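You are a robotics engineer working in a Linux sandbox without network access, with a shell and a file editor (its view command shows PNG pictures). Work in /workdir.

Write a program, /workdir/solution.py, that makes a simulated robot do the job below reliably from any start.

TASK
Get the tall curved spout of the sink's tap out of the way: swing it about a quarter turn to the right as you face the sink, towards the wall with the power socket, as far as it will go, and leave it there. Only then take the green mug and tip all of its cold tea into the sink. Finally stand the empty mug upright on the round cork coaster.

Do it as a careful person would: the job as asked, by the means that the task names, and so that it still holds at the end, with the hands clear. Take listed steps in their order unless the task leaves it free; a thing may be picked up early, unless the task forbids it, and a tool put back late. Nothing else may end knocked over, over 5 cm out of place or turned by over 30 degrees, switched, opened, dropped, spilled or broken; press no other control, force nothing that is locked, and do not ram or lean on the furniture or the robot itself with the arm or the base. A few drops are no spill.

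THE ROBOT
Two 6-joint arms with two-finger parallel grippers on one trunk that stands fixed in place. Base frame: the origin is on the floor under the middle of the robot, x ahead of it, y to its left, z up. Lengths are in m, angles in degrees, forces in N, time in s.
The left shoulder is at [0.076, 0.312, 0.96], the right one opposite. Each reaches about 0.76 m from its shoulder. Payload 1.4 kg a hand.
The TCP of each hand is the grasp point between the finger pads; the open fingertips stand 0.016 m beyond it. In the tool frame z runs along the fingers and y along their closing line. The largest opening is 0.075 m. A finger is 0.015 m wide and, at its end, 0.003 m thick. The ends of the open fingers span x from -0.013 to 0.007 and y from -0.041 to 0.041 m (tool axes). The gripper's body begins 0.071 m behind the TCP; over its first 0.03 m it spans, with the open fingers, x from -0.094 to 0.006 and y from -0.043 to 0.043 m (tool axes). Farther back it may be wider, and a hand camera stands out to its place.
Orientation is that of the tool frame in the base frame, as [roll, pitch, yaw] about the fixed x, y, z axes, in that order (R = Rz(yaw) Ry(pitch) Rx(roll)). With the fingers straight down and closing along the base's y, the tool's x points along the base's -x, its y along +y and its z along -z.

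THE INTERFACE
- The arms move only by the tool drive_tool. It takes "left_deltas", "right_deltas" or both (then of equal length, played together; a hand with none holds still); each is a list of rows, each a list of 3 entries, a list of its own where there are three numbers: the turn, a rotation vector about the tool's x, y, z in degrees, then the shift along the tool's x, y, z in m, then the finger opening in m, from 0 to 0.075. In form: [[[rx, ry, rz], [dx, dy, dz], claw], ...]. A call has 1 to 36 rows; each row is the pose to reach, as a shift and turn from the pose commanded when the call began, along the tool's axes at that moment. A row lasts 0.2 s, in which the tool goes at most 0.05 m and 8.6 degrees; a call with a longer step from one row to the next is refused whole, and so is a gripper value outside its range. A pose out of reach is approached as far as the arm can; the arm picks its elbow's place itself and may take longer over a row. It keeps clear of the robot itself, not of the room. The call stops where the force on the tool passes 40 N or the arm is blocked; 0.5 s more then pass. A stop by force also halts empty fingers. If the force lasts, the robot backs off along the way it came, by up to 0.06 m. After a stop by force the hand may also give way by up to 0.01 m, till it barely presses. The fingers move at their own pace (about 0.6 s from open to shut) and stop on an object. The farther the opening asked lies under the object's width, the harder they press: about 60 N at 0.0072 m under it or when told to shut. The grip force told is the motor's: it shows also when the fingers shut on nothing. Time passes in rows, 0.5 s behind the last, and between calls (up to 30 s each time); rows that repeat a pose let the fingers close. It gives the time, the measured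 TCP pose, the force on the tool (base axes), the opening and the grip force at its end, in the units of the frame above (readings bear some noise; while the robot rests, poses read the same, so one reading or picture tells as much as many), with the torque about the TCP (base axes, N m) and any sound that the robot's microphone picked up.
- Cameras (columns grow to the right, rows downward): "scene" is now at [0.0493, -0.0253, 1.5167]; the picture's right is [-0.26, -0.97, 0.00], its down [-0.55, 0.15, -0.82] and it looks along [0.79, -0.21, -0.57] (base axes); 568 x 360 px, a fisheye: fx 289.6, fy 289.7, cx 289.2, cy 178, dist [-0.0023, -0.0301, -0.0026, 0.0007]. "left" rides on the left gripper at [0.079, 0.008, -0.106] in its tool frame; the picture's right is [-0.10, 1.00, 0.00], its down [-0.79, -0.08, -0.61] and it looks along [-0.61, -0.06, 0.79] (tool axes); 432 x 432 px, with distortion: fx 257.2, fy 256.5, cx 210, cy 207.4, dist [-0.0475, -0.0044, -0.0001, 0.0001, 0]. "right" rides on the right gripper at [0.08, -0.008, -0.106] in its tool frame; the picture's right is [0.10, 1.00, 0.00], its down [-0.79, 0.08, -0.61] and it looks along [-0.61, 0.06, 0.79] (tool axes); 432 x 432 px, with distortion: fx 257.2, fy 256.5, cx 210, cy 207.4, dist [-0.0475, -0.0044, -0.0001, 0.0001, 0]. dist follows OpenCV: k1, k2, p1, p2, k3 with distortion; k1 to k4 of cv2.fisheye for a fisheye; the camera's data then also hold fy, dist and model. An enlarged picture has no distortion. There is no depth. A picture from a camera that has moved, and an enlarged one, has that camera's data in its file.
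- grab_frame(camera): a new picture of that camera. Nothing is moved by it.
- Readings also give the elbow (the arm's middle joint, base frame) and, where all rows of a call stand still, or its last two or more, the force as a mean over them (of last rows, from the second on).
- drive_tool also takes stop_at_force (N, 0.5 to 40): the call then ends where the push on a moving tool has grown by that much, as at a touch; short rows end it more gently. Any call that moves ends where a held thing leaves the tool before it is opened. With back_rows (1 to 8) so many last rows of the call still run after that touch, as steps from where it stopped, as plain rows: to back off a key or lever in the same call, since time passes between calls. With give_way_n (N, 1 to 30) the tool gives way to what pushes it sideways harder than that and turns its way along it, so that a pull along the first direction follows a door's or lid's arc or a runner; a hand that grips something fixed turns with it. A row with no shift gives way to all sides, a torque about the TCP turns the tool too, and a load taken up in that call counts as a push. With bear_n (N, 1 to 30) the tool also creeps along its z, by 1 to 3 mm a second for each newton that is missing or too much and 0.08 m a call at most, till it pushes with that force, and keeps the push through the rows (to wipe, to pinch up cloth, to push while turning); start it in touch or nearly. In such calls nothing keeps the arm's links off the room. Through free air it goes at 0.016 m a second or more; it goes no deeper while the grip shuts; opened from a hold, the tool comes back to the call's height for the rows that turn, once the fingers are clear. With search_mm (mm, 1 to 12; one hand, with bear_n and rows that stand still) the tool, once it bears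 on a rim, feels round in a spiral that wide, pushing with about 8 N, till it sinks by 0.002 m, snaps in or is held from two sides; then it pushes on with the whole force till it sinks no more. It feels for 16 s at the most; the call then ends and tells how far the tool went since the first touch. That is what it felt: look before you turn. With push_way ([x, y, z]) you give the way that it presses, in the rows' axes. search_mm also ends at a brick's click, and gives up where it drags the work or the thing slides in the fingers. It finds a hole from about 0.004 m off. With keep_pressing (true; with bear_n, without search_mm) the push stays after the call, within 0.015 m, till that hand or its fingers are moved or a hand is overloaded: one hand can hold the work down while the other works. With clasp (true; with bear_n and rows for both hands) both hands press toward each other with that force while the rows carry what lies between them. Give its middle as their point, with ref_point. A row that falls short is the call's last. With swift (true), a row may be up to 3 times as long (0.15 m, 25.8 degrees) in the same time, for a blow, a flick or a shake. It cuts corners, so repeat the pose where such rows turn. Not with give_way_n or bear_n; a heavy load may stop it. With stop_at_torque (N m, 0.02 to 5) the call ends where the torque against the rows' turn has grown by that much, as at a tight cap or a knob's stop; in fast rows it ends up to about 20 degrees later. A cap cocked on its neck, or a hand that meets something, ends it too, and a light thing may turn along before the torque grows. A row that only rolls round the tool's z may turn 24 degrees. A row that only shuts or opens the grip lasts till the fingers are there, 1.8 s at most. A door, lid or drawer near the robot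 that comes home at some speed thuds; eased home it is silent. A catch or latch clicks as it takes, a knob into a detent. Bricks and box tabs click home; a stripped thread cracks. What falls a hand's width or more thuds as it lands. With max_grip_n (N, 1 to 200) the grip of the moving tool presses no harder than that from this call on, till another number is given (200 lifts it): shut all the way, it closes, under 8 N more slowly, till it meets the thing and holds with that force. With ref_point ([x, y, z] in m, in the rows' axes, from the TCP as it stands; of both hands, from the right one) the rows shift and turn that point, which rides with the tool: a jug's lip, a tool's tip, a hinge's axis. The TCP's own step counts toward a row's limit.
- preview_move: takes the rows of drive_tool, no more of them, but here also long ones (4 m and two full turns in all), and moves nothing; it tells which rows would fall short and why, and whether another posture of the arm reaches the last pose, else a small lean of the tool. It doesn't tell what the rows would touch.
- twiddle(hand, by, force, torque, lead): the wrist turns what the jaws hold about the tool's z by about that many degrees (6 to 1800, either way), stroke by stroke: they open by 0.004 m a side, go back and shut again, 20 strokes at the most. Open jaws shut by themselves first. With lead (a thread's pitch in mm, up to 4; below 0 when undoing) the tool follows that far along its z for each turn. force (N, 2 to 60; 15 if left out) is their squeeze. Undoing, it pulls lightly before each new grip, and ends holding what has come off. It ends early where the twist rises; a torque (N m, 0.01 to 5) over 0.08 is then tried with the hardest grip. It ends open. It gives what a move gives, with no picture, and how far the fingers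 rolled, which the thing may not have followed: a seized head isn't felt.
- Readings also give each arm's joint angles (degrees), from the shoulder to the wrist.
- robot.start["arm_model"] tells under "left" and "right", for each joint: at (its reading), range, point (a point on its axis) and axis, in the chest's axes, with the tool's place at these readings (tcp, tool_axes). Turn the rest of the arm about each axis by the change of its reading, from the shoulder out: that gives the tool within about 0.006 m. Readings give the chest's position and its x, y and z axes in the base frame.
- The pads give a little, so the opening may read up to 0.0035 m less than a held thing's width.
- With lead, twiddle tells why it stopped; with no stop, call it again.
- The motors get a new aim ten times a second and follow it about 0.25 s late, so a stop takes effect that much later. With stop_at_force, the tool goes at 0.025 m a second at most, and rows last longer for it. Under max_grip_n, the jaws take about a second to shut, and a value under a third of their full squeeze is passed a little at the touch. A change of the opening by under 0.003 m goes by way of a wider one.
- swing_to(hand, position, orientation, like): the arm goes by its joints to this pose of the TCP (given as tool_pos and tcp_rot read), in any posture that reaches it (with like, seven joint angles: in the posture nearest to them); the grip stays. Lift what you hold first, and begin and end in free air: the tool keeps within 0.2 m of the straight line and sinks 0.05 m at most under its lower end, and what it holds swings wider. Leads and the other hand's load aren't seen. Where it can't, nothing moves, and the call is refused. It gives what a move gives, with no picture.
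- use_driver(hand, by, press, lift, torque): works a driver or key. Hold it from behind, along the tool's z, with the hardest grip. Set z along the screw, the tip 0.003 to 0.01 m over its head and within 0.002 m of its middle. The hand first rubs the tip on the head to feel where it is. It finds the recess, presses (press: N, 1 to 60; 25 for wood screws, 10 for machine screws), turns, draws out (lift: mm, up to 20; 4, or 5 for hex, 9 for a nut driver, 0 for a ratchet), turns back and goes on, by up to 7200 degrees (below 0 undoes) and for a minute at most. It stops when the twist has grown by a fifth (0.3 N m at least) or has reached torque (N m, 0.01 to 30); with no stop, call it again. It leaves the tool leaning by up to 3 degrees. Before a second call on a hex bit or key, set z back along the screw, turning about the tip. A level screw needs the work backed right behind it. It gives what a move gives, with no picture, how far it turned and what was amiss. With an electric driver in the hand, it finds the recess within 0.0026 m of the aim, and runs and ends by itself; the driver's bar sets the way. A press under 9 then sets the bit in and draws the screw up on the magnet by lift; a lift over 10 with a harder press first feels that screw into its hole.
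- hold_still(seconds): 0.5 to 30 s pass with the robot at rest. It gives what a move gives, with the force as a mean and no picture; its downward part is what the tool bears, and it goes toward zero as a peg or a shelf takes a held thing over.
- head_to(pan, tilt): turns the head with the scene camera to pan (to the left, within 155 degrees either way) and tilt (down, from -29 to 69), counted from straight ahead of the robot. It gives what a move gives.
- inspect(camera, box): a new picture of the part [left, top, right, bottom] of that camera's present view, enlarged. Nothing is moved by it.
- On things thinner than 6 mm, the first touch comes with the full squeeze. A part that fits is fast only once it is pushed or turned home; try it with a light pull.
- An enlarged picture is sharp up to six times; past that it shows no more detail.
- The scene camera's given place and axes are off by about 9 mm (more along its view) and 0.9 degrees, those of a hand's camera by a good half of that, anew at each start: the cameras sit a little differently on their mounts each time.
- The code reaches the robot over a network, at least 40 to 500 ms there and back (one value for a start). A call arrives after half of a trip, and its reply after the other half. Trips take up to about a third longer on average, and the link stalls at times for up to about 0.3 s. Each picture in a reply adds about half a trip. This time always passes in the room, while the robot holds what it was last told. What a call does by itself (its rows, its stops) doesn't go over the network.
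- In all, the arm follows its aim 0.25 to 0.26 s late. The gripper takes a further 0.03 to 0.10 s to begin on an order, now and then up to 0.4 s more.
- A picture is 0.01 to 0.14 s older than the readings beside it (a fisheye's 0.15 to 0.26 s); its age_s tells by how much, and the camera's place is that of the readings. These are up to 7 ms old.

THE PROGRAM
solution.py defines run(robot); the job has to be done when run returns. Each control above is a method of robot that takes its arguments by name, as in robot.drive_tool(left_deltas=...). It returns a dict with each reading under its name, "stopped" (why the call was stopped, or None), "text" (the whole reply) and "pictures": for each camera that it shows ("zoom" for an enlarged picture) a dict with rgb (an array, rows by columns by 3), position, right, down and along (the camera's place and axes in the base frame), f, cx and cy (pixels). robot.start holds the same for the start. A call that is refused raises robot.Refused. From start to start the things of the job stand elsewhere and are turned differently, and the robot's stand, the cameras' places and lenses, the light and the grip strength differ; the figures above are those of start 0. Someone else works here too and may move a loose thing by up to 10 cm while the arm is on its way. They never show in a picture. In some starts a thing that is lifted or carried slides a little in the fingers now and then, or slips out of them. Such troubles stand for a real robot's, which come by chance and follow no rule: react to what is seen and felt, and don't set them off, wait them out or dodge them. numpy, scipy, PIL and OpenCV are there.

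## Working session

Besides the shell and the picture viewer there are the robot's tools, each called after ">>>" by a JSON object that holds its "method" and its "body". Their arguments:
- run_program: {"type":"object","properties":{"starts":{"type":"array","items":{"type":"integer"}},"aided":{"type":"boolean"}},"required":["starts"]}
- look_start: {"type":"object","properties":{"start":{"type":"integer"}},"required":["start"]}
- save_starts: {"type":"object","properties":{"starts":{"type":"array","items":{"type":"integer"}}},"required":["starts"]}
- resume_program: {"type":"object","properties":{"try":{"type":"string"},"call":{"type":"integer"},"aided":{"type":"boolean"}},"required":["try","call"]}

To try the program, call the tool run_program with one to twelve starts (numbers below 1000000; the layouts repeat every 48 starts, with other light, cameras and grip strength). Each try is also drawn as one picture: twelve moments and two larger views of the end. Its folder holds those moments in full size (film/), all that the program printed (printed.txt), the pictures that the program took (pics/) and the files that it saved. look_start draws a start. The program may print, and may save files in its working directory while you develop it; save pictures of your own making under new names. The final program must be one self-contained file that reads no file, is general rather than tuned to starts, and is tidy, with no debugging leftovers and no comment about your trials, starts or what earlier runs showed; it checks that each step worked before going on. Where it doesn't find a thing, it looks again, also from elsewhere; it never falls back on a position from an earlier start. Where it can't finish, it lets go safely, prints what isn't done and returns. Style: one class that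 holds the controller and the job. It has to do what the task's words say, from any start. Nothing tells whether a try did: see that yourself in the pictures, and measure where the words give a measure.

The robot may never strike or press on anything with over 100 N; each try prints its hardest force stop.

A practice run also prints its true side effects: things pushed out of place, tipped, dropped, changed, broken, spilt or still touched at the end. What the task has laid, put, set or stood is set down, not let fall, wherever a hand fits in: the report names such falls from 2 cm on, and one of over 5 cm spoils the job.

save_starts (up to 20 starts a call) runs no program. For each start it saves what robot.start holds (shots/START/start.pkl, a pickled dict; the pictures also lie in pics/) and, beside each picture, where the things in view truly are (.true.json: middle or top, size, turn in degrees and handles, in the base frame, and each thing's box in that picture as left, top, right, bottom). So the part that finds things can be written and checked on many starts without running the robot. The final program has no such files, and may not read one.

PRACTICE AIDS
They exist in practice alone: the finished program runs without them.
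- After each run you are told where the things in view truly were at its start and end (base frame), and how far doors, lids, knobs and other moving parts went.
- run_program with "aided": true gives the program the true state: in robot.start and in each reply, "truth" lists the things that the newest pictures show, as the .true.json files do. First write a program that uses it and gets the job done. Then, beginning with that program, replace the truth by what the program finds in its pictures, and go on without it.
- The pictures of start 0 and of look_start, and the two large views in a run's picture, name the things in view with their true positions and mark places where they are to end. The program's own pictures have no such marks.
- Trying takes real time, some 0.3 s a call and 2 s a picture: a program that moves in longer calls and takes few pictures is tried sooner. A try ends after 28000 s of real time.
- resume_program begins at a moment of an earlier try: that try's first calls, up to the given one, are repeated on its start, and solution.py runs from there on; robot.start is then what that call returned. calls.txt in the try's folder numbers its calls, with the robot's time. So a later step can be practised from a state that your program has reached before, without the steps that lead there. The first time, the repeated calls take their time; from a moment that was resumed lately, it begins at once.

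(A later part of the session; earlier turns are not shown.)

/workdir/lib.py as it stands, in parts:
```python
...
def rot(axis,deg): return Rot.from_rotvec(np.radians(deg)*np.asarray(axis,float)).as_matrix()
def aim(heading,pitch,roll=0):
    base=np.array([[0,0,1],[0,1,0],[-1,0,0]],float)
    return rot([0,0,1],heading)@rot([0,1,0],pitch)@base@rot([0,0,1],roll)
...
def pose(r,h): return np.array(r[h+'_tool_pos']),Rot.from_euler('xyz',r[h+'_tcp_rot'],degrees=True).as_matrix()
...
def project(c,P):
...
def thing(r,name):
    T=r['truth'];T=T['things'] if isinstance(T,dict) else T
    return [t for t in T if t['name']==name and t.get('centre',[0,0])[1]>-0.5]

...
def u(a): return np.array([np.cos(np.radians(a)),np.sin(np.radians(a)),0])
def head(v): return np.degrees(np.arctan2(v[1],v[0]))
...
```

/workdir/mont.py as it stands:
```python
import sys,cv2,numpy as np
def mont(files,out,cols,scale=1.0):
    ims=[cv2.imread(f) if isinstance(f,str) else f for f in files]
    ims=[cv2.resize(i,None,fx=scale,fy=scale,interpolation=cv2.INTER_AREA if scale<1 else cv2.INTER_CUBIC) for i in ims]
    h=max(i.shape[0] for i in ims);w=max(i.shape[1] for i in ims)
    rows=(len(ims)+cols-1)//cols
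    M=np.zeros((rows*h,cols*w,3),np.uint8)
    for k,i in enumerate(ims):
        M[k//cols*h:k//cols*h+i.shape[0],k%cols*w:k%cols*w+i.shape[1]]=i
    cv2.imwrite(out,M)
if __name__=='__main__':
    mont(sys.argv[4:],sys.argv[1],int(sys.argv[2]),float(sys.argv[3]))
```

```bash
cd /workdir; cat > t_sink.py <<'E'
import sys,json,time; sys.path.insert(0,'/workdir')
from lib import *
np.set_printoptions(precision=3,suppress=True,linewidth=200)
def plan(c,img,z,yaw,cell=0.003):
    X,Y=np.meshgrid(np.arange(0.2,1.15,cell),np.arange(-0.85,0.85,cell),indexing='ij')
    P=np.stack([X,Y,np.full(X.shape,z)],-1)@rot(Z,yaw).T
    uv=project(c,P.reshape(-1,3)).reshape(*X.shape,2).astype(np.float32)
    return P,cv2.remap(img,uv[...,0],uv[...,1],cv2.INTER_LINEAR,borderMode=cv2.BORDER_REPLICATE)
def sink(c):
    g=np.log(c['rgb'].mean(2).astype(np.float32)+8);best=None;cell=0.003
    a,b=round(0.381/2/cell),round(0.468/2/cell)
    for yaw in np.arange(-6,6.1,1.5):
        P,im=plan(c,g,0.91,yaw); im=cv2.GaussianBlur(im,(0,0),1.2)
        gx,gy=[np.tanh(x/0.04) for x in np.gradient(im)]
        gx=cv2.blur(gx,(2*b-19,1));gy=cv2.blur(gy,(1,2*a-19))
        S=np.array([np.roll(gx,-a,0),-np.roll(gx,a,0),np.roll(gy,-b,1),-np.roll(gy,b,1)])
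        s=S.mean(0);i=np.unravel_index(s.argmax(),s.shape)
        far=s[np.linalg.norm(P-P[i],axis=-1)>0.025].max()
        if best is None or s[i]>best[0]: best=(s[i],far,P[i],yaw,S[:,i[0],i[1]])
    return best
for s in range(0,32):
    d=pickle.load(open(f'shots/{s}/start.pkl','rb'));c=d['pictures']['scene']
    d['truth']=json.load(open(f'shots/{s}/pics/000_scene.true.json'))['things']
    b=sink(c)
    co=thing(d,'coaster')[0]['top'];m=thing(d,'mug')[0];ax=np.array(m['centre'])-0.019*u(m['yaw'])
    px=lambda p:c['rgb'][tuple(np.clip(project(c,p)[0].round().astype(int)[::-1],0,[359,567]))]
    print(s,round(b[0],2),round(b[1],2),((b[2]-thing(d,'sink bowl')[0]['centre'])[:2]*1000).round(),b[3],b[4].round(1),'co',px(co),'mug',px(ax-0.039*u(head(ax))),'sp',px(np.array(thing(d,'sponge')[0]['centre'])+0.016*Z),'top',px([0.39,-0.05,0.91]))
E
python3 t_sink.py
```

```text
0 0.7 0.58 [18. 10.] 0.0 [0.9 0.5 0.9 0.5] co [138 106  67] mug [33 71 34] sp [39 74 44] top [131 128 116]
1 0.68 0.61 [-12.  31.] 0.0 [0.4 0.9 1.  0.4] co [159 119  77] mug [32 69 31] sp [41 71 42] top [129 120 108]
2 0.73 0.69 [-39.   1.] 0.0 [0.8 0.9 1.  0.3] co [163 131  86] mug [32 75 35] sp [42 79 49] top [139 140 130]
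3 0.8 0.79 [-30.  27.] 0.0 [0.6 1.  0.9 0.7] co [146  99  56] mug [36 74 32] sp [44 73 44] top [141 129 115]
4 0.64 0.62 [-19.   4.] 1.5 [0.1 1.  0.9 0.6] co [154 123  80] mug [24 61 27] sp [30 61 37] top [132 134 125]
5 0.64 0.6 [-9.  1.] 0.0 [0.9 0.5 1.  0.2] co [150 121  79] mug [35 77 38] sp [44 88 54] top [140 144 137]
6 0.61 0.57 [ 6. 44.] 0.0 [0.7 0.2 1.  0.6] co [137 104  67] mug [36 75 37] sp [45 79 49] top [125 124 114]
7 0.58 0.51 [  8. -45.] -1.5 [0.9 0.4 0.3 0.7] co [148 115  75] mug [26 69 30] sp [37 69 43] top [129 128 120]
8 0.6 0.58 [-9. 34.] 0.0 [0.4 0.7 1.  0.4] co [178 142  93] mug [35 82 37] sp [46 85 53] top [148 148 140]
9 0.79 0.56 [-6.  9.] 0.0 [0.6 0.8 0.9 0.9] co [133  96  53] mug [35 72 33] sp [31 42 28] top [125 121 107]
10 0.67 0.66 [-24.  -8.] 0.0 [0.4 0.7 0.9 0.7] co [178 139  93] mug [38 82 42] sp [47 86 55] top [167 163 158]
11 0.78 0.72 [-18.  48.] 0.0 [0.7 1.  1.  0.4] co [167 129  85] mug [21 54 21] sp [35 66 40] top [148 143 130]
12 0.83 0.6 [-18.  -2.] 0.0 [0.5 0.9 0.9 0.9] co [146 112  72] mug [24 25 25] sp [192 198 194] top [131 130 125]
13 0.66 0.57 [ 3. 13.] 0.0 [0.9 0.4 1.  0.4] co [158 123  80] mug [36 77 39] sp [48 92 59] top [166 166 165]
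14 0.79 0.74 [-33.  39.] 0.0 [0.8 1.  0.9 0.5] co [133 102  66] mug [21 55 22] sp [32 59 35] top [129 126 116]
15 0.7 0.63 [-19.   8.] 1.5 [0.6 0.8 0.9 0.4] co [152 112  69] mug [37 77 36] sp [40 71 44] top [134 127 117]
16 0.77 0.67 [-32.  -3.] 1.5 [0.8 1.  0.8 0.5] co [133  99  54] mug [35 48 33] sp [195 201 191] top [146 148 133]
17 0.79 0.73 [-21.  -5.] 0.0 [0.8 0.9 0.9 0.5] co [142 111  72] mug [29 67 31] sp [33 64 40] top [133 132 126]
18 0.69 0.64 [-17.  41.] 1.5 [0.4 0.9 1.  0.4] co [146 112  73] mug [32 70 34] sp [34 67 40] top [128 126 116]
19 0.7 0.65 [-25.  12.] -1.5 [0.6 0.8 0.9 0.5] co [141 109  70] mug [29 64 28] sp [38 69 41] top [121 119 107]
20 0.7 0.67 [-39.  16.] 0.0 [0.8 0.8 0.8 0.4] co [193 161 112] mug [95 98 93] sp [228 237 222] top [181 184 169]
21 0.62 0.5 [-30.  -8.] 0.0 [0.1 0.9 1.  0.6] co [122  90  56] mug [14 44 16] sp [25 47 26] top [99 93 86]
22 0.79 0.73 [-45.  45.] 0.0 [0.8 0.9 1.  0.5] co [41 29 16] mug [ 3 11  2] sp [ 6 12  5] top [34 33 29]
23 0.75 0.6 [-21.  18.] 0.0 [0.4 0.9 1.  0.8] co [126  94  53] mug [25 53 23] sp [30 60 34] top [140 140 127]
24 0.61 0.52 [0. 5.] 0.0 [0.5 0.6 0.9 0.4] co [162 124  78] mug [23 56 23] sp [34 61 36] top [118 112 101]
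25 0.81 0.75 [-22.  -4.] 1.5 [0.8 0.9 0.9 0.6] co [117  82  46] mug [29 69 33] sp [43 72 47] top [147 141 134]
26 0.86 0.77 [-24.  33.] 0.0 [0.8 0.9 1.  0.8] co [134  95  60] mug [30 63 27] sp [33 57 33] top [138 127 117]
27 0.67 0.61 [-24.   1.] 0.0 [0.3 0.8 1.  0.7] co [169 125  79] mug [36 74 32] sp [41 70 42] top [143 133 120]
28 0.83 0.77 [-42. -18.] 0.0 [0.8 1.  0.9 0.6] co [132 100  68] mug [32 71 32] sp [39 63 42] top [145 142 137]
29 0.7 0.7 [ 9. 57.] 0.0 [0.7 0.5 1.  0.6] co [161 125  81] mug [24 56 24] sp [32 60 35] top [131 126 115]
30 0.63 0.63 [-21.  46.] 0.0 [0.3 1.  1.  0.3] co [157 116  70] mug [38 79 38] sp [56 92 60] top [176 169 159]
31 0.77 0.69 [ 0. -7.] 0.0 [0.9 0.8 0.6 0.9] co [181 147 103] mug [46 46 46] sp [45 83 51] top [139 139 130]
```

```bash
cd /workdir; cat > t_mean.py <<'E'
import sys,json,time; sys.path.insert(0,'/workdir')
from lib import *
from mont import mont
np.set_printoptions(precision=2,suppress=True,linewidth=200)
X,Y=np.meshgrid(np.arange(0.36,-0.36,-0.002),np.arange(0.36,-0.36,-0.002),indexing='ij')
ims=[]
for s in range(32):
    d=pickle.load(open(f'shots/{s}/start.pkl','rb'));c=d['pictures']['scene']
    d['truth']=json.load(open(f'shots/{s}/pics/000_scene.true.json'))['things']
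    def pl(ctr,z):
        uv=project(c,np.c_[X.ravel()+ctr[0],Y.ravel()+ctr[1],np.full(X.size,z)]).reshape(*X.shape,2).astype(np.float32)
        return cv2.remap(c['rgb'],uv[...,0],uv[...,1],cv2.INTER_CUBIC).astype(np.float32)
    im=pl(thing(d,'coaster')[0]['top'],0.915)
    k=np.log((im[...,0]+2)/(im[...,2]+2));k-=np.median(k)
    m=(k>0.25)&(np.hypot(X,Y)<0.085);off=np.array([X[m].mean(),Y[m].mean()])
    print(s,(off*1000).round(),round(m.sum()*4e-6/np.pi/0.0025,2),end='; ')
    im=pl(np.array(thing(d,'sink bowl')[0]['centre'][:2])+off,0.91);ims.append(im/np.median(im,axis=(0,1))*110)
M=np.median(ims,0)
mont([np.clip(i,0,255).astype(np.uint8)[...,::-1] for i in (M,ims[22],ims[9],ims[20],ims[31],ims[16])],'v/a.png',3,1.3)
E
python3 t_mean.py
```

```text
0 [18. 20.] 1.17; 1 [ 8. -9.] 1.09; 2 [-10.  -1.] 0.82; 3 [-14. -10.] 1.06; 4 [-3.  3.] 1.1; 5 [-6.  4.] 1.15; 6 [13.  5.] 1.14; 7 [14. -1.] 1.15; 8 [ 9. -2.] 1.1; 9 [11.  5.] 1.1; 10 [-6. -4.] 1.1; 11 [-1.  5.] 1.05; 12 [-1. -5.] 1.09; 13 [11. 18.] 1.15; 14 [-15.  -5.] 1.05; 15 [-7.  4.] 1.08; 16 [-20.  -5.] 0.94; 17 [-8. -4.] 1.05; 18 [-9.  2.] 1.07; 19 [ 2. 11.] 1.13; 20 [-25.   8.] 1.04; 21 [ -6. -10.] 1.09; 22 [-26.   4.] 1.11; 23 [ 5. 18.] 1.14; 24 [ 3. 11.] 1.12; 25 [-16.  -9.] 1.03; 26 [-11.  -5.] 1.08; 27 [-3.  2.] 1.1; 28 [-28. -24.] 0.97; 29 [11. 20.] 1.15; 30 [ 7. 10.] 1.12; 31 [6. 7.] 1.2; 
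```

View /workdir/v/a.png

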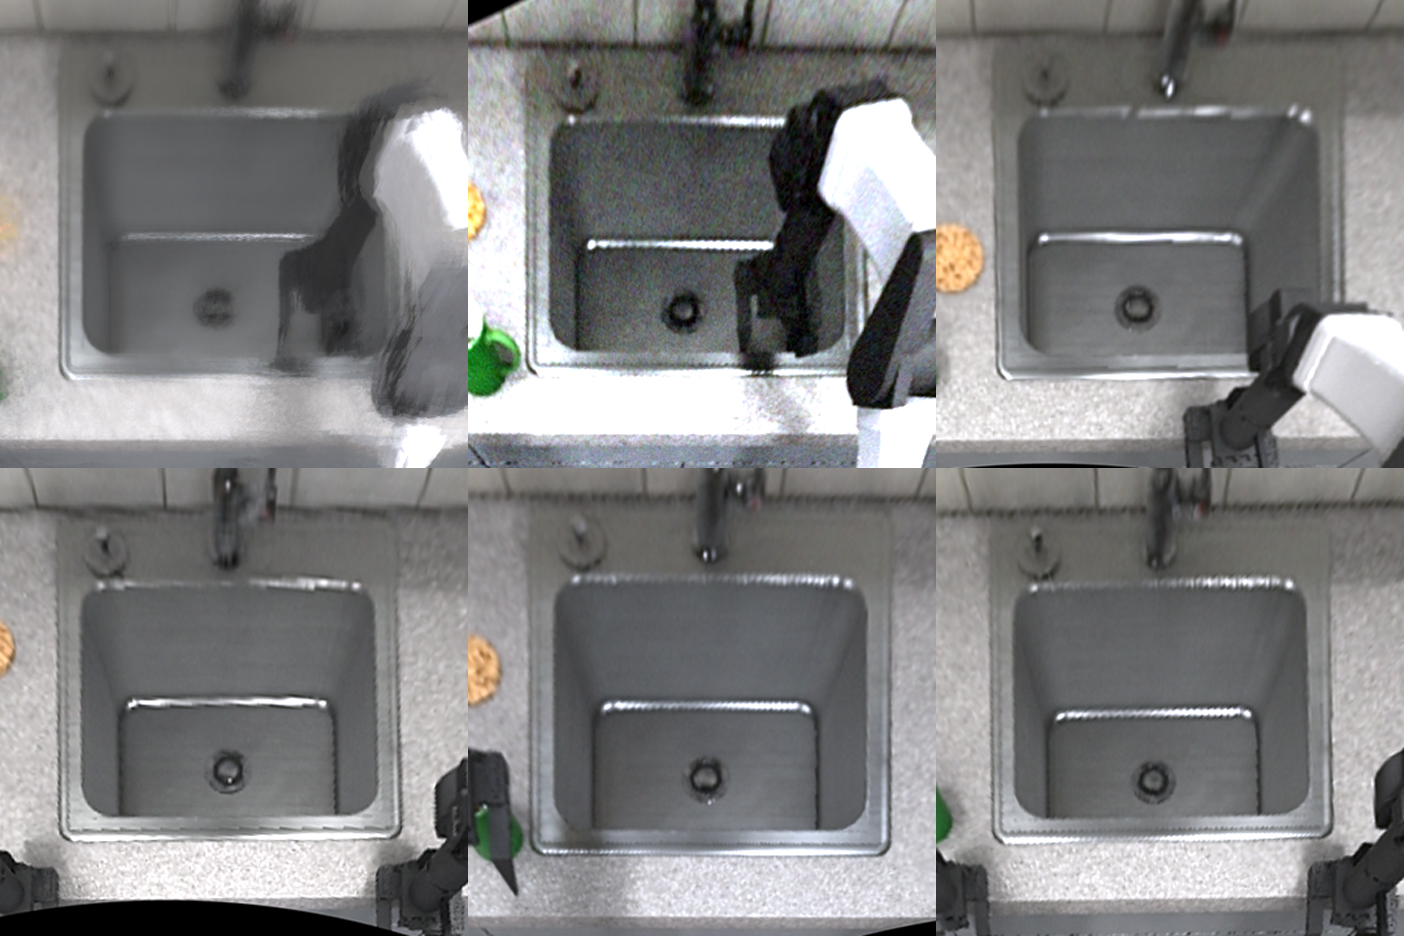

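```bash
cd /workdir; cat > t_mug.py <<'E'
import sys,json,time; sys.path.insert(0,'/workdir')
from lib import *
from mont import mont
np.set_printoptions(precision=1,suppress=True,linewidth=200)
def green(c):
    im=cv2.GaussianBlur(c['rgb'].astype(np.float32),(0,0),1.0)
    r,g,b=im.transpose(2,0,1)
    return (g-np.maximum(r,b))/(g+3)
def rings(top,ax,prof):
    e1=np.cross(ax,[0.3,0.9,0.1]);e1/=np.linalg.norm(e1);e2=np.cross(ax,e1)
    t=np.linspace(0,2*np.pi,48,endpoint=False);C=np.outer(np.cos(t),e1)+np.outer(np.sin(t),e2)
    return np.array([top-ax*d+r*C for d,r in prof])
def outside(poly,pts):
    h=poly[cv2.convexHull(poly.astype(np.float32),returnPoints=False)[:,0]]
    e=np.roll(h,-1,0)-h;n=np.c_[e[:,1],-e[:,0]];n/=np.linalg.norm(n,axis=1)[:,None]+1e-12
    return (pts@n.T-(n*h).sum(1)).max(1)
PROF=[(0.001,0.039),(0.088,0.039),(0.095,0.034)]
def fit(c,top,ax,free=False):
    m=(green(c)>0.22).astype(np.uint8)
    pts=np.vstack([k[:,0] for k in cv2.findContours(m,cv2.RETR_LIST,cv2.CHAIN_APPROX_NONE)[0] if len(k)>60])[::3].astype(float)
    pts=pts[(pts.min(1)>1)&(pts.max(1)<m.shape[0]-2)]
    def model(x):
        a=Rot.from_rotvec(x[3:6]).apply(ax);prof=PROF if not free else [(0.001,0.039),(0.088+x[6],0.039+x[7]),(0.095,0.034+x[8])]
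        return project(c,rings(top+x[:3],a,prof).reshape(-1,3))
    def dist(x,pts):
        P=model(x);return np.maximum(outside(P,pts),-outside(P[:48],pts) if (c['position']-top-x[:3])@Rot.from_rotvec(x[3:6]).apply(ax)>0 else -1e3)
    x=np.zeros(9 if free else 6)
    for gate in (60,20,6):
        sel=pts[np.abs(dist(x,pts))<gate]
        x=least_squares(lambda x:np.r_[dist(x,sel),x[3:6]*10],x,loss='cauchy',f_scale=gate/6,x_scale=[.01]*3+[.1]*3+[.01]*(len(x)-6),diff_step=None,max_nfev=30).x
    im=c['rgb'][...,::-1].copy()
    for p in model(x): cv2.circle(im,tuple(p.round().astype(int)),1,(0,0,255),-1)
    return top+x[:3],Rot.from_rotvec(x[3:6]).apply(ax),(np.abs(dist(x,pts))<1.5).sum(),x[6:],im
if __name__=='__main__':
  ims=[]
  for run in ('006','007'):
    for t,r in pickle.load(open(f'runs/{run}_start8/log.pkl','rb')):
        if 'left_tool_pos' in r: p,R=pose(r,'left');last=r
        if t.startswith('grab') and 'left' in r['pictures']:
            c=r['pictures']['left'];Rg=aim(0,38)
            m=thing(last,'mug')[0];tr=np.array(m['centre'])-0.019*u(m['yaw'])+0.0475*Z
            top,ax=(tr,Z) if last['left_width']>0.02 else (p+R@Rg.T@[-0.004,-0.034,0.01],R@Rg.T@Z)
            for free in (True,False):
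                t0=time.time();T,A,n,ex,im=fit(c,top,ax,free)
                print(run,'vs truth',(T-tr)*1000,'ax',np.degrees(A[:2]),'inhand',Rg@R.T@(T-p)*1000,np.degrees((Rg@R.T@A)[:2]),n,ex*1000,round(time.time()-t0,2))
            ims.append(im)
  mont(ims,'v/a.png',5,0.8)
E
python3 t_mug.py
```

```text
006 vs truth [-0.1 -2.2  6.4] ax [-0.1  3.1] inhand [ 37.1 -36.2 -44.3] [-0.6  3. ] 120 [-4.3 -4.1  0.6] 0.38
006 vs truth [ 6.4 -5.4  6.8] ax [-5.1  3.8] inhand [ 43.8 -38.9 -43.9] [-5.7  3.3] 97 [] 0.19
006 vs truth [-1.8  0.3  6.3] ax [-0.   1.9] inhand [ -5.5 -33.9  12.8] [0.1 1.8] 166 [-1.  -3.1  1.6] 0.31
006 vs truth [-0.7 -0.1  5.4] ax [1.4 0.9] inhand [ -4.5 -34.2  11.9] [1.6 0.9] 110 [] 0.1
006 vs truth [-4.2 -0.5  9.7] ax [-0.8  0.2] inhand [-12.9 -32.4  13.6] [-5.4  0.9] 160 [ 8.8 -6.4  1.2] 0.19
006 vs truth [ 2.2 -3.   7.1] ax [ 4. -2.] inhand [ -6.2 -34.5  11.6] [-0.4 -1. ] 115 [] 0.11
007 vs truth [-33.9  -8.7   1.3] ax [-39.2 -17.9] inhand [ -4.4 -33.7   8.8] [-3.7 -1.7] 217 [ 1.9 -5.8 -6.5] 0.23
007 vs truth [-32.6 -13.5   1. ] ax [-38.  -16.9] inhand [  0.5 -34.6   9.6] [-4.1  0.6] 153 [] 0.15
007 vs truth [-6.   0.3  7.1] ax [-6.6  0.2] inhand [ -1.9 -37.5   8.6] [-4.4 -1.6] 173 [ 2.  -2.5 -1.4] 0.2
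007 vs truth [-4.  -1.   6.9] ax [-6.5 -0.1] inhand [  0.2 -38.4   8.4] [-4.3 -2. ] 151 [] 0.12
```

View /workdir/v/a.png

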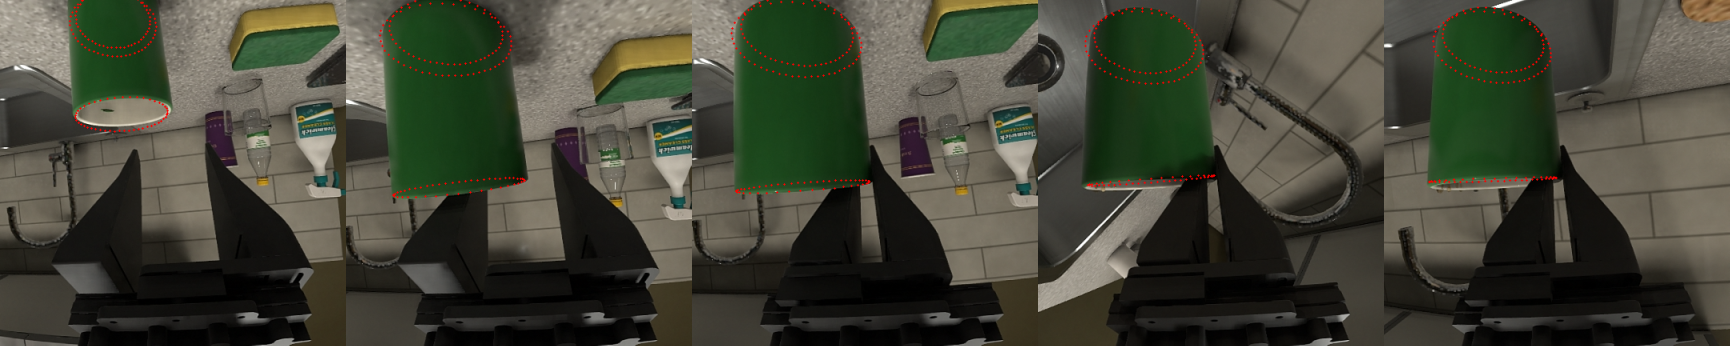

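```bash
cd /workdir; df -h . | tail -1; cat > job.py <<'E'
"""Swing the tap's spout aside, empty the green mug into the sink, stand it on the cork coaster.

Lengths are in metres, angles in degrees, places in the robot's base frame.
"""
import cv2
import numpy as np
from scipy.optimize import least_squares
from scipy.spatial.transform import Rotation

UP = np.array([0.0, 0.0, 1.0])

# Sizes and shapes of the things. Where they stand is found in the pictures.
WORKTOP = 0.91
BOWL_HALF = np.array([0.19, 0.232])
SPOUT_REACH = 0.19
SPOUT_RADIUS = 0.011
SPOUT_MOUTH = WORKTOP + 0.208
MUG_HEIGHT = 0.095
MUG_RADIUS = 0.039
MUG_PROFILE = ((0.001, MUG_RADIUS), (0.088, 0.0358), (MUG_HEIGHT, 0.033))  # depth, radius
MUG_HANDLE = ((0.015, 0.046), (0.014, 0.056), (0.020, 0.066), (0.030, 0.071), (0.041, 0.072),
              (0.052, 0.068), (0.062, 0.060), (0.070, 0.050))
COASTER_RADIUS = 0.05
COASTER_TOP = WORKTOP + 0.006

# The robot.
PARKED = np.array([-50.0, -20.0, 90.0, 60.0, 90.0, 0.0])
STIFFNESS = np.array([1.3, 1.3, 1.3, 0.2, 0.2, 0.17])  # N m per degree, joint by joint
HEAD_VIEWS = ((0, 42), (30, 45), (-30, 45))
PINCH_PITCH = 31.0
PINCH_RIM = np.array([-0.006, -0.033, 0.010])  # middle of the rim from the TCP: ahead, left, up
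PINCH_OPENING = 0.04


def level(heading):
    """The level unit vector with this heading."""
    angle = np.radians(heading)
    return np.stack([np.cos(angle), np.sin(angle), np.zeros_like(angle)], axis=-1)


def heading_of(vector):
    return np.degrees(np.arctan2(vector[..., 1], vector[..., 0]))


def unit(vector):
    return vector / np.linalg.norm(vector, axis=-1, keepdims=True)


def wrap(angle):
    return (angle + 180.0) % 360.0 - 180.0


def angle_between(a, b):
    return np.degrees(np.arccos(np.clip(a @ b, -1.0, 1.0)))


def turn(vector):
    """The matrix of a rotation vector."""
    return cv2.Rodrigues(np.radians(np.asarray(vector, float)))[0]


def turn_vector(matrix):
    return Rotation.from_matrix(matrix).as_rotvec(degrees=True)


def pointing(heading, pitch):
    """Tool axes with the fingers along a heading, pitched down, and the camera under them."""
    return turn(heading * UP) @ turn([0.0, 90.0 + pitch, 0.0])


def project(picture, points):
    """The pixels at which a picture shows these points."""
    axes = np.array([picture["right"], picture["down"], picture["along"]])
    local = (np.asarray(points) - picture["position"]) @ axes.T
    flat = local[..., :2] / np.maximum(local[..., 2:], 1e-3)
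    radius = np.linalg.norm(flat, axis=-1, keepdims=True) + 1e-9
    if picture.get("model") == "fisheye":
        theta = np.arctan(radius)
        flat = flat * theta / radius * np.polyval([*picture["dist"][::-1], 1.0], theta ** 2)
    elif "dist" in picture:
        flat = flat * np.polyval([*picture["dist"][1::-1], 1.0], np.minimum(radius, 1.5) ** 2)
    focal = [picture["f"], picture.get("fy", picture["f"])]
    return flat * focal + [picture["cx"], picture["cy"]]


def sample(image, pixels):
    """The values of an image at a two-dimensional array of pixels; zero outside it."""
    return cv2.remap(image.astype(np.float32), pixels.astype(np.float32), None, cv2.INTER_LINEAR)


def outside_hull(corners, pixels):
    """How far each pixel lies outside the convex hull of the corners (negative inside)."""
    hull = corners[cv2.convexHull(corners.astype(np.float32), returnPoints=False)[:, 0]]
    sides = np.roll(hull, -1, axis=0) - hull
    normals = unit(sides[:, ::-1] * [1.0, -1.0] + 1e-12)
    return (pixels @ normals.T - (normals * hull).sum(axis=1)).max(axis=-1)


def outline(mask):
    """Pixels on the borders of a mask's larger patches, less those on the picture's edge."""
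    borders = cv2.findContours(mask.astype(np.uint8), cv2.RETR_LIST, cv2.CHAIN_APPROX_NONE)[0]
    pixels = np.vstack([np.zeros((0, 2))] + [b[::3, 0] for b in borders if len(b) > 60])
    return pixels[((pixels > 1) & (pixels < np.array(mask.shape[::-1]) - 2)).all(axis=1)]


def colours(picture, blur):
    return cv2.GaussianBlur(picture["rgb"].astype(np.float32), (0, 0), blur).transpose(2, 0, 1)


def green_mask(picture):
    red, green, blue = colours(picture, 1.2)
    return green - np.maximum(red, blue) > 0.22 * (green + 3.0)


def cork_mask(picture):
    red, green, blue = colours(picture, 1.2)
    warmth = np.log((red + 3.0) / (blue + 3.0))
    redness = np.log((red + 3.0) / (green + 3.0))
    warmth, redness = warmth - np.median(warmth), redness - np.median(redness)
    return (warmth > 0.28) & (redness > 0.2 * warmth) & (redness < 0.65 * warmth)


def worktop_grid(height, cell):
    x, y = np.meshgrid(np.arange(0.2, 1.15, cell), np.arange(-0.85, 0.85, cell), indexing="ij")
    return np.stack([x, y, np.full_like(x, height)], axis=-1)


def mug_rings(rim, axis):
    """Circles round the mug's body, from the rim down to the foot."""
    across = unit(np.cross(axis, [0.9, 0.4, 0.0]))
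    circle = level(np.arange(0.0, 360.0, 7.5))[:, :2] @ [across, np.cross(axis, across)]
    return np.array([rim - depth * axis + radius * circle for depth, radius in MUG_PROFILE])


class TeaJob:
    """The controller of both arms and the head, and the job that they do."""

    def __init__(self, robot):
        self.robot = robot
        self.state = robot.start
        self.arms = {hand: self.read_arm_model(hand) for hand in ("left", "right")}
        self.aim = {hand: self.joints(hand) for hand in self.arms}
        self.sent = {hand: self.tool_pose(hand) for hand in self.arms}
        self.opening = {hand: min(self.state[hand + "_width"], 0.075) for hand in self.arms}
        self.load = {hand: 0.0 for hand in self.arms}
        self.view = None
        self.scene = None
        self.held = None

    # ---------------------------------------------------------------- kinematics

    def read_arm_model(self, hand):
        model = self.state["arm_model"][hand]
        chest, axes = np.array(self.state["chest position"]), np.array(self.state["chest axes"])
        used = np.linalg.norm(model["axis"], axis=1) > 0.5
        low, high = (np.array(model["range"])[used] + [3.0, -3.0]).T
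        low[2] = 19.0  # short of the stretched elbow, where the arm is singular
        low[3] += 6.0  # room for the wrist to be aimed above a load
        return {"used": used, "low": low, "high": high, "at": np.array(model["at"])[used],
                "points": chest + np.array(model["point"])[used] @ axes,
                "axes": unit(np.array(model["axis"])[used] @ axes),
                "tcp": chest + np.array(model["tcp"]) @ axes,
                "tool": Rotation.from_matrix((np.array(model["tool_axes"]) @ axes).T).as_matrix()}

    def joints(self, hand):
        return np.array(self.state[hand + "_joint angles"])[self.arms[hand]["used"]]

    def tool_pose(self, hand):
        axes = Rotation.from_euler("xyz", self.state[hand + "_tcp_rot"], degrees=True)
        return np.array(self.state[hand + "_tool_pos"]), axes.as_matrix()

    def chain(self, hand, joints):
        """The TCP, the tool's axes, and each joint's place and axis at these joint angles."""
        arm = self.arms[hand]
        rotation, shift, points, axes = np.eye(3), np.zeros(3), [], []
        for point, axis, angle in zip(arm["points"], arm["axes"], joints - arm["at"]):
            points.append(rotation @ point + shift)
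            axes.append(rotation @ axis)
            rotation = rotation @ turn(axis * angle)
            shift = points[-1] - rotation @ point
        return (rotation @ arm["tcp"] + shift, rotation @ arm["tool"],
                np.array(points), np.array(axes))

    def solve(self, hand, seed, misses):
        """The joint angles near the seed at which misses(tcp, tool, points, joints) is least."""
        low, high = self.arms[hand]["low"], self.arms[hand]["high"]

        def cost(joints):
            return np.r_[misses(*self.chain(hand, joints)[:3], joints), 0.003 * (joints - seed)]

        start = np.clip(seed, low + 0.01, high - 0.01)
        return least_squares(cost, start, bounds=(low, high), ftol=1e-5, max_nfev=60).x

    def reach(self, hand, seed, place, axes, firmness=1.0):
        """Joint angles for a pose; a low firmness gives up the tool's axes before its place."""
        return self.solve(hand, seed, lambda tcp, tool, points, joints: np.r_[
            500.0 * (tcp - place), firmness * turn_vector(tool @ axes.T)])

    def sag(self, hand, joints):
        """How far each joint, and the TCP, gives under one newton hung from the fingers."""
        tcp, _, points, axes = self.chain(hand, joints)
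        levers = (axes * np.cross(UP, tcp - points)).sum(axis=1)
        return levers / STIFFNESS, np.radians(levers / STIFFNESS) @ levers

    # ---------------------------------------------------------------- motion

    def follow(self, hand, path, speed=0.15, spin=35.0, opening=None, load=None):
        """Drive through a list of joint angles, aiming high enough to carry the load."""
        if opening is not None:
            self.opening[hand] = opening
        loads = [self.load[hand], self.load[hand] if load is None else load]
        dense = [self.aim[hand]]
        for joints in path:
            count = int(np.abs(joints - dense[-1]).max()) + 2
            dense.extend(np.linspace(dense[-1], joints, count)[1:])
        poses = [self.chain(hand, joints) for joints in dense]
        clock = np.cumsum([0.0] + [
            max(np.linalg.norm(b[0] - a[0]) / speed,
                np.linalg.norm(turn_vector(a[1].T @ b[1])) / spin, 1e-4)
            for a, b in zip(poses, poses[1:])])
        count = int(max(clock[-1] / 0.2, 2.0 * abs(loads[1] - loads[0]))) + 3
        pace = np.minimum(np.minimum(np.arange(count), np.arange(count)[::-1]) + 1.0, 3.0)
        steps = [(np.array([np.interp(share * clock[-1], clock, j) for j in np.transpose(dense)]),
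                  np.interp(share, [0.0, 1.0], loads)) for share in np.cumsum(pace) / pace.sum()]
        steps.append(steps[-1])
        for first in range(0, len(steps), 36):
            self.drive(hand, steps[first:first + 36])

    def drive(self, hand, steps):
        """Send one call's rows, each given as joint angles and a load."""
        origin, axes = self.sent[hand]
        rows = []
        for joints, load in steps:
            tcp, tool = self.chain(hand, joints - load * self.sag(hand, joints)[0])[:2]
            rows.append([turn_vector(axes.T @ tool).tolist(), ((tcp - origin) @ axes).tolist(),
                         float(self.opening[hand])])
        self.state = self.robot.drive_tool(**{hand + "_deltas": rows})
        self.sent[hand] = (tcp, tool)
        self.aim[hand], self.load[hand] = steps[-1]
        if self.state["stopped"] or "out of reach" in self.state["text"]:
            raise RuntimeError(f"the {hand} arm stopped: {self.state['stopped'] or 'out of reach'}")

    def slide(self, hand, place, axes, firmness=1.0, **how):
        """Take the TCP along a straight line."""
        joints, path = self.aim[hand], []
        start = self.chain(hand, joints)[0]
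        for point in np.linspace(start, place, int(np.linalg.norm(place - start) / 0.025) + 2)[1:]:
            joints = self.reach(hand, joints, point, axes, firmness)
            path.append(joints)
        self.follow(hand, path, **how)

    def set_fingers(self, hand, opening):
        self.opening[hand] = opening
        self.drive(hand, [(self.aim[hand], self.load[hand])] * 4)

    def park(self, hand):
        """Raise the hand above everything on the worktop, then fold the arm out of the view."""
        tcp, tool = self.chain(hand, self.aim[hand])[:2]
        if tcp[2] < WORKTOP + 0.18:
            self.slide(hand, np.r_[tcp[:2], WORKTOP + 0.2], tool, firmness=0.05)
        self.follow(hand, [PARKED], speed=0.2)

    def weigh(self, hand):
        """The load that would account for the height at which the hand hangs."""
        drop = self.chain(hand, self.aim[hand])[0][2] - self.tool_pose(hand)[0][2]
        return float(np.clip(self.load[hand] + drop / self.sag(hand, self.aim[hand])[1], 0.0, 6.0))

    # ---------------------------------------------------------------- seeing

    def look(self, view):
        if view != self.view:
            self.robot.head_to(pan=view[0], tilt=view[1])
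            self.state = self.robot.hold_still(seconds=0.5)
            self.view = view
        self.scene = self.robot.grab_frame(camera="scene")["pictures"]["scene"]
        return self.scene

    def look_closer(self, place, size):
        """An enlarged picture of what lies within `size` of a place."""
        height, width = self.scene["rgb"].shape[:2]
        half = size * self.scene["f"] / np.linalg.norm(place - self.scene["position"])
        half = min(max(half, 47.0), height / 2.0)
        middle = np.clip(project(self.scene, place), half, [width - half, height - half])
        box = [int(edge) for edge in np.r_[middle - half, middle + half]]
        return self.robot.inspect(camera="scene", box=box)["pictures"]["zoom"]

    @staticmethod
    def fit_mug(picture, rim, axis, slack):
        """Fit the mug's shape to the green outline in a picture, starting from a guess.

        slack: how far the guess may be off sideways, in height and in tilt. Returns the middle
        of the rim, the axis and the share of the outline that was matched.
        """
        border = outline(green_mask(picture))
        width = 2.0 * MUG_RADIUS * picture["f"] / np.linalg.norm(rim - picture["position"])
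        scale = np.array([slack[0], slack[0], slack[1], slack[2], slack[2], slack[2]])

        def posed(change):
            return rim + (change * scale)[:3], turn((change * scale)[3:]) @ axis

        def distances(change, pixels):
            top, upward = posed(change)
            rings = project(picture, mug_rings(top, upward))
            body = outside_hull(rings.reshape(-1, 2), pixels)
            if (picture["position"] - top) @ upward < 0.0:
                return body
            mouth = outside_hull(rings[0], pixels)
            return np.where(np.abs(mouth) < np.abs(body), mouth, body)

        change = np.zeros(6)
        for gate in np.array([0.4, 0.15, 0.05]) * width:
            near = border[np.abs(distances(change, border)) < gate]
            if len(near) < 20:
                return rim, axis, 0.0

            def cost(trial):
                off = distances(trial, near) * 6.0 / gate
                return np.r_[np.sign(off) * np.sqrt(np.log1p(off ** 2)), 2.0 * trial]

            change = least_squares(cost, change, max_nfev=25).x
        matched = (np.abs(distances(change, border)) < 0.015 * width).sum()
        return (*posed(change), matched / width)

    def find_mug(self):
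        """The middle of the standing mug's rim and the heading of its handle."""
        for view in HEAD_VIEWS:
            picture = self.look(view)
            green = green_mask(picture)
            rims = worktop_grid(WORKTOP + MUG_HEIGHT, 0.01).reshape(-1, 1, 3)
            facing = heading_of(picture["position"] - rims)
            wall = np.concatenate([rims - depth * UP + MUG_RADIUS * level(facing + [-50, 0, 50])
                                   for depth in (0.015, 0.035, 0.055, 0.08)], axis=1)
            mouth = rims + 0.6 * MUG_RADIUS * level(np.arange(0.0, 360.0, 60.0))
            score = (sample(green, project(picture, wall)).mean(axis=1)
                     - sample(green, project(picture, mouth)).mean(axis=1))
            if score.max() < 0.7:
                continue
            rim = rims[score.argmax(), 0]
            close = self.look_closer(rim - 0.04 * UP, 0.11)
            rim, _, matched = self.fit_mug(close, rim, UP, (0.02, 0.001, 0.5))
            if matched > 0.5:
                return rim, self.handle_heading(close, rim)
        raise RuntimeError("the green mug is not to be seen standing on the worktop")

    @staticmethod
    def handle_heading(picture, rim):
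        """The heading at which the handle best accounts for the green beside the mug's body."""
        headings = np.arange(-180.0, 180.0, 3.0)
        handles = np.stack([rim - depth * UP + radius * level(headings)
                            for depth, radius in MUG_HANDLE], axis=1)
        pixels = project(picture, handles)
        body = project(picture, mug_rings(rim, UP)).reshape(-1, 2)
        votes = (2.0 * sample(green_mask(picture), pixels) - 1.0) * (outside_hull(body, pixels) > 4)
        score = sum(np.roll(votes.sum(axis=1), shift) for shift in range(-2, 3))
        return headings[score.argmax()]

    def spot_coaster(self, view):
        """The middle of the coaster's top, or None; part of its edge is enough."""
        picture = self.look(view)
        places = worktop_grid(COASTER_TOP, 0.005)
        radii = np.hypot(*np.mgrid[-14:15, -14:15]) * 0.005
        disc = (radii < COASTER_RADIUS) / (radii < COASTER_RADIUS).sum()
        cover = cv2.filter2D(sample(cork_mask(picture), project(picture, places)), -1, disc)
        if cover.max() < 0.08:
            return None
        guess = places.reshape(-1, 3)[cover.argmax()]
        close = self.look_closer(guess, 0.13)
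        cork = cv2.GaussianBlur(cork_mask(close).astype(np.float32), (0, 0), 2.0)
        shifts = np.mgrid[-0.04:0.04:0.0015, -0.04:0.04:0.0015, 0:1].reshape(3, -1, 1)
        middles = guess + shifts.transpose(1, 2, 0)
        spokes = level(np.arange(0.0, 360.0, 5.0))
        inner, outer = (sample(cork, project(close, middles + (COASTER_RADIUS + gap) * spokes))
                        for gap in (-0.003, 0.003))
        edge = (inner - 2.0 * outer).mean(axis=1)
        return middles[edge.argmax(), 0] if edge.max() > 0.22 else None

    def find_coaster(self):
        for view in HEAD_VIEWS:
            coaster = self.spot_coaster(view)
            if coaster is not None:
                return coaster
        return None

    def mug_from_hand(self, rim, axis, slack):
        picture = self.robot.grab_frame(camera="left")["pictures"]["left"]
        return self.fit_mug(picture, rim, axis, slack)

    # ---------------------------------------------------------------- the spout

    def beside_spout(self, hand, seed, mouth, gap, overlap=0.04):
        """Joint angles that lay the shut fingers left of the spout's mouth, their tips past it.

        Also returns by how much the tips get past it, which is less at the end of the reach.
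        """
        def misses(tcp, tool, points, joints):
            ahead = level(heading_of(tool[:, 2]))
            offset = tcp + 0.016 * tool[:, 2] - mouth
            return np.r_[500.0 * (offset[2] - 0.016 - 0.3 * max(offset @ ahead, 0.0)),
                         500.0 * (offset @ np.cross(UP, ahead) - SPOUT_RADIUS - 0.004 - gap),
                         100.0 * (offset @ ahead - overlap),
                         3.0 * (tool[2, 2] - 0.25), 0.05 * (joints[4] - 90.0), 0.1 * joints[5]]

        joints = self.solve(hand, seed, misses)
        tcp, tool = self.chain(hand, joints)[:2]
        return joints, (tcp + 0.016 * tool[:, 2] - mouth) @ level(heading_of(tool[:, 2]))

    def push_spout(self, hand, pivot, start, end, to_stop):
        """Push the spout round from one heading to another, and if asked on until it stops."""
        def mouth(heading):
            return np.r_[pivot[:2], SPOUT_MOUTH] + SPOUT_REACH * level(heading)

        def beside(heading, gap, overlap=0.04):
            seed = np.array([0.0, 30.0, 75.0, -25.0, 90.0, 0.0])
            return self.beside_spout(hand, seed, mouth(heading), gap, overlap)[0]

        self.follow(hand, [beside(start, 0.045, overlap) for overlap in (-0.14, -0.08, -0.02, 0.04)],
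                    opening=0.0)
        self.follow(hand, [beside(heading, 0.0) for heading in np.linspace(start, end, 16)],
                    speed=0.05)
        gap = 0.0
        while to_stop and gap > -0.09:
            before = self.tool_pose(hand)[0]
            gap -= 0.015
            self.follow(hand, [beside(end, gap)], speed=0.03)
            tcp, tool = self.tool_pose(hand)
            lag = (tcp - self.sent[hand][0]) @ tool[:, 1]
            if lag > 0.022 and (before - tcp) @ tool[:, 1] < 0.003:
                break
        self.follow(hand, [beside(end, 0.035, overlap) for overlap in (0.04, -0.04, -0.1, -0.18)],
                    speed=0.1)
        self.park(hand)

    def swing_spout(self):
        pivot, heading = self.find_spout()
        stop = self.sink_heading + 240.0
        mouth = np.r_[pivot[:2], SPOUT_MOUTH] + SPOUT_REACH * level(heading)
        if self.beside_spout("right", PARKED, mouth, 0.045)[1] < 0.03:
            self.push_spout("left", pivot, heading, heading + 30.0, False)
            pivot, heading = self.find_spout()
        self.push_spout("right", pivot, heading, stop, True)
        pivot, heading = self.find_spout()

    # ---------------------------------------------------------------- the mug

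    def pinch_pose(self, rim, heading):
        return rim - turn(heading * UP) @ PINCH_RIM, pointing(heading, PINCH_PITCH)

    def pick_mug(self):
        rim, handle = self.find_mug()
        straight = heading_of(rim - self.arms["left"]["points"][0]) + 10.0
        heading = min((h for h in straight + np.arange(-60.0, 61.0, 2.0)
                       if abs(wrap(h + 90.0 - handle)) > 50.0), key=lambda h: abs(h - straight))
        place, axes = self.pinch_pose(rim, heading)
        above = place + 0.065 * UP - 0.035 * level(heading)
        seed = np.array([0.0, -15.0, 120.0, 20.0, 90.0, 0.0])
        self.follow("left", [self.reach("left", seed, above + rise * UP, axes) for rise in (0.04, 0.0)],
                    opening=PINCH_OPENING)
        again, _, matched = self.fit_mug(self.look_closer(rim - 0.04 * UP, 0.11), rim, UP, (0.02, 0.001, 0.5))
        if matched < 0.4 or np.linalg.norm(again - rim) > 0.006:
            self.park("left")
            return self.pick_mug()
        for rise in (0.03, 0.0):
            rim, axis, matched = self.mug_from_hand(rim, UP, (0.025, 0.015, 4.0))
            shift = self.pinch_pose(rim, heading)[0] + rise * UP - self.tool_pose("left")[0]
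            self.slide("left", self.sent["left"][0] + shift, axes, speed=0.05)
        rim, axis, matched = self.mug_from_hand(rim, UP, (0.025, 0.015, 4.0))
        self.set_fingers("left", 0.0)
        tcp, tool = self.tool_pose("left")
        self.held = ((rim - tcp) @ tool, axis @ tool)
        self.check_hold()
        self.slide("left", self.sent["left"][0] + 0.05 * UP, axes, speed=0.05, load=4.0)
        self.check_hold()

    def check_hold(self):
        tcp, tool = self.tool_pose("left")
        rim, axis, matched = self.mug_from_hand(tcp + tool @ self.held[0], tool @ self.held[1], (0.01, 0.01, 10.0))
        self.held = ((rim - tcp) @ tool, axis @ tool)

    def hold_at(self, seed, point, place, tilt=0.0):
        """Joint angles that bring a point of the held mug to a place, with the mug tipped away
        from the fingers. Out of reach, the mug falls short or leans a little."""
        axis = self.held[1]
        down = (np.sin(np.radians(tilt)) * self.away_from_fingers()
                - np.cos(np.radians(tilt)) * axis)
        return self.solve("left", seed, lambda tcp, tool, points, joints: np.r_[
            [150.0, 150.0, 500.0] * (tcp + tool @ point - place), 25.0 * (tool @ down + UP),
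            0.06 * (joints[4] - 84.0), 500.0 * np.minimum(points[3:, 2] - WORKTOP - 0.11, 0.0)])

    def away_from_fingers(self):
        axis = self.held[1]
        return unit(np.array([0.0, -1.0, 0.0]) + axis[1] * axis)

    def pour(self):
        spot = self.sink + turn(self.sink_heading * UP) @ [-0.03, BOWL_HALF[1] - 0.125, 0.0]
        lip = self.held[0] + MUG_RADIUS * self.away_from_fingers()
        joints, path = self.aim["left"], {}
        for tilt in range(0, 121, 10):
            height = np.interp(tilt, [0, 70, 90, 120], [0.15, 0.09, 0.09, 0.125])
            joints = path[tilt] = self.hold_at(joints, lip, spot + height * UP, tilt)
        self.follow("left", [path[0]], speed=0.1)
        self.check_hold()
        self.follow("left", [path[t] for t in range(10, 51, 10)], spin=25.0)
        self.look_closer(spot + 0.11 * UP, 0.11)
        self.follow("left", [path[t] for t in range(60, 121, 10)], spin=16.0, load=3.0)
        self.state = self.robot.hold_still(seconds=2.5)
        self.check_hold()
        self.follow("left", [path[t] for t in range(110, 49, -10)])
        self.look_closer(spot + 0.11 * UP, 0.11)
        self.follow("left", [path[t] for t in range(40, -1, -10)])
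        self.check_hold()

    def set_down(self, coaster):
        foot = self.held[0] - MUG_HEIGHT * self.held[1]
        self.follow("left", [self.hold_at(self.aim["left"], foot, coaster + 0.045 * UP)], speed=0.1)
        self.check_hold()
        seen = self.find_coaster()
        if seen is not None:
            coaster = seen
        foot = self.held[0] - MUG_HEIGHT * self.held[1]
        self.follow("left", [self.hold_at(self.aim["left"], foot, coaster + h * UP) for h in (0.045, 0.02, 0.0)], speed=0.03)
        self.follow("left", [self.aim["left"]], load=0.0)
        self.look_closer(coaster + 0.04 * UP, 0.11)
        self.set_fingers("left", 0.03)
        tcp, tool = self.sent["left"]
        self.slide("left", tcp - 0.025 * tool[:, 2] + 0.04 * UP, tool, firmness=0.1, speed=0.05)
        self.slide("left", tcp - 0.12 * tool[:, 2] + 0.07 * UP, tool, firmness=0.1)
        self.park("left")
        self.find_mug()

    def run(self):
        for hand in self.arms:
            self.park(hand)
        self.find_sink()
        self.swing_spout()
        coaster = self.find_coaster()
        self.pick_mug()
        self.pour()
        self.set_down(coaster)


def run(robot):
    TeaJob(robot).run()
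E
cat > dev.py <<'E'
import sys,pickle,traceback,time,numpy as np
import job
np.set_printoptions(precision=3,suppress=True,linewidth=200)
class Proxy:
    def __init__(s,rb):
        s.rb=rb;s.start=rb.start;s.Refused=rb.Refused;s.log=[('start',{},s.strip(rb.start))];s.last=rb.start;s.out=open('trace.txt','w');s.known={}
        s.upd(rb.start)
    def upd(s,r):
        for t in r.get('truth',[]):
            if t['name']!='mug' or t['centre'][1]>-0.4: s.known[t['name']]=t
    def strip(s,r):
        r=dict(r);r['pictures']={k:{a:b for a,b in p.items() if a!='rgb'} for k,p in r.get('pictures',{}).items()};return r
    def say(s,*a): print(*a,file=s.out,flush=True)
    def __getattr__(s,n):
        f=getattr(s.rb,n)
        def g(**kw):
            who='<'.join(x.name for x in traceback.extract_stack()[-2::-1] if x.filename.endswith(('job.py','dev.py')) and x.name not in('run','w','drive','follow','main'))
            r=f(**kw);s.last=r;s.upd(r);q=s.strip(r);q['who']=who;q['known']=dict(s.known);s.log.append((n,kw,q))
            if n in('drive_tool','swing_to'):
                h=kw.get('hand') or ('left' if 'left_deltas' in kw else 'right')
                ex=[l for l in r['text'].split('\n') if not l.startswith(('left_','right_','chest','head','time_s','truth')) and 'joints allow' not in l]
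                m=s.known.get('mug',{})
                s.say(len(s.log)-1,who,h[0],'t',r['time_s'],np.array(r[h+'_tool_pos']),'w',r[h+'_width'],'q',np.delete(np.round(r[h+'_joint angles']),2).astype(int),*((s.known.get('tap spout',{}).get('now'),) if 'spout' in who else (m.get('centre'),m.get('tilt'),m.get('foot_top_z',[0])[0])) if s.known else '',r['stopped'] or '',ex or '')
            return r
        return g
def trace(J,px,names):
    for n in names:
        if not hasattr(J,n): continue
        def mk(n,f):
            def w(*a,**k):
                r=f(*a,**k)
                if n=='check_hold' and J.held is not None:
                    R=job.pointing(0,job.PINCH_PITCH);px.say('   held',(R@J.held[0]*1000).round(1),np.degrees(R@J.held[1])[:2].round(1),r)
                elif n=='drive': px.say('      err',((J.tool_pose(a[0])[0]-J.chain(a[0],J.aim[a[0]])[0])*1000).round(),round(J.load[a[0]],1))
                else: px.say('  ',len(px.log)-1,n,*[np.round(x,3) if isinstance(x,(float,np.ndarray)) else x for x in (r if isinstance(r,tuple) else (r,))])
                return r
            return w
        setattr(J,n,mk(n,getattr(J,n)))
class Aided(job.TeaJob):
    def find_sink(s):
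        s.look(job.HEAD_VIEWS[0])
        s.sink=np.r_[s.robot.known['sink bowl']['centre'][:2],0.91];s.sink_heading=0.0
        s.look_closer(s.sink+[0.03,0,0],0.40)
    def find_spout(s):
        t=s.robot.known['tap spout'];p=np.array(t['pivot'])
        s.look_closer(p+[-0.06,-0.03,0.09],0.22)
        return p,180+s.robot.known['tap spout']['now']
def main(robot,cls=job.TeaJob):
    px=Proxy(robot);J=cls(px)
    trace(J,px,['drive','fit_mug','find_mug','spot_coaster','check_hold','find_spout','find_sink','tea_left','spot_sink','spot_spout'])
    try: J.run()
    finally: pickle.dump(px.log,open('log.pkl','wb'))
E
cat > solution.py <<'E'
import sys; sys.path.insert(0,'/workdir')
import dev
def run(robot): dev.main(robot,dev.Aided)
E
```

```text
/dev/vda        252G  1.5G   80G   2% /
```

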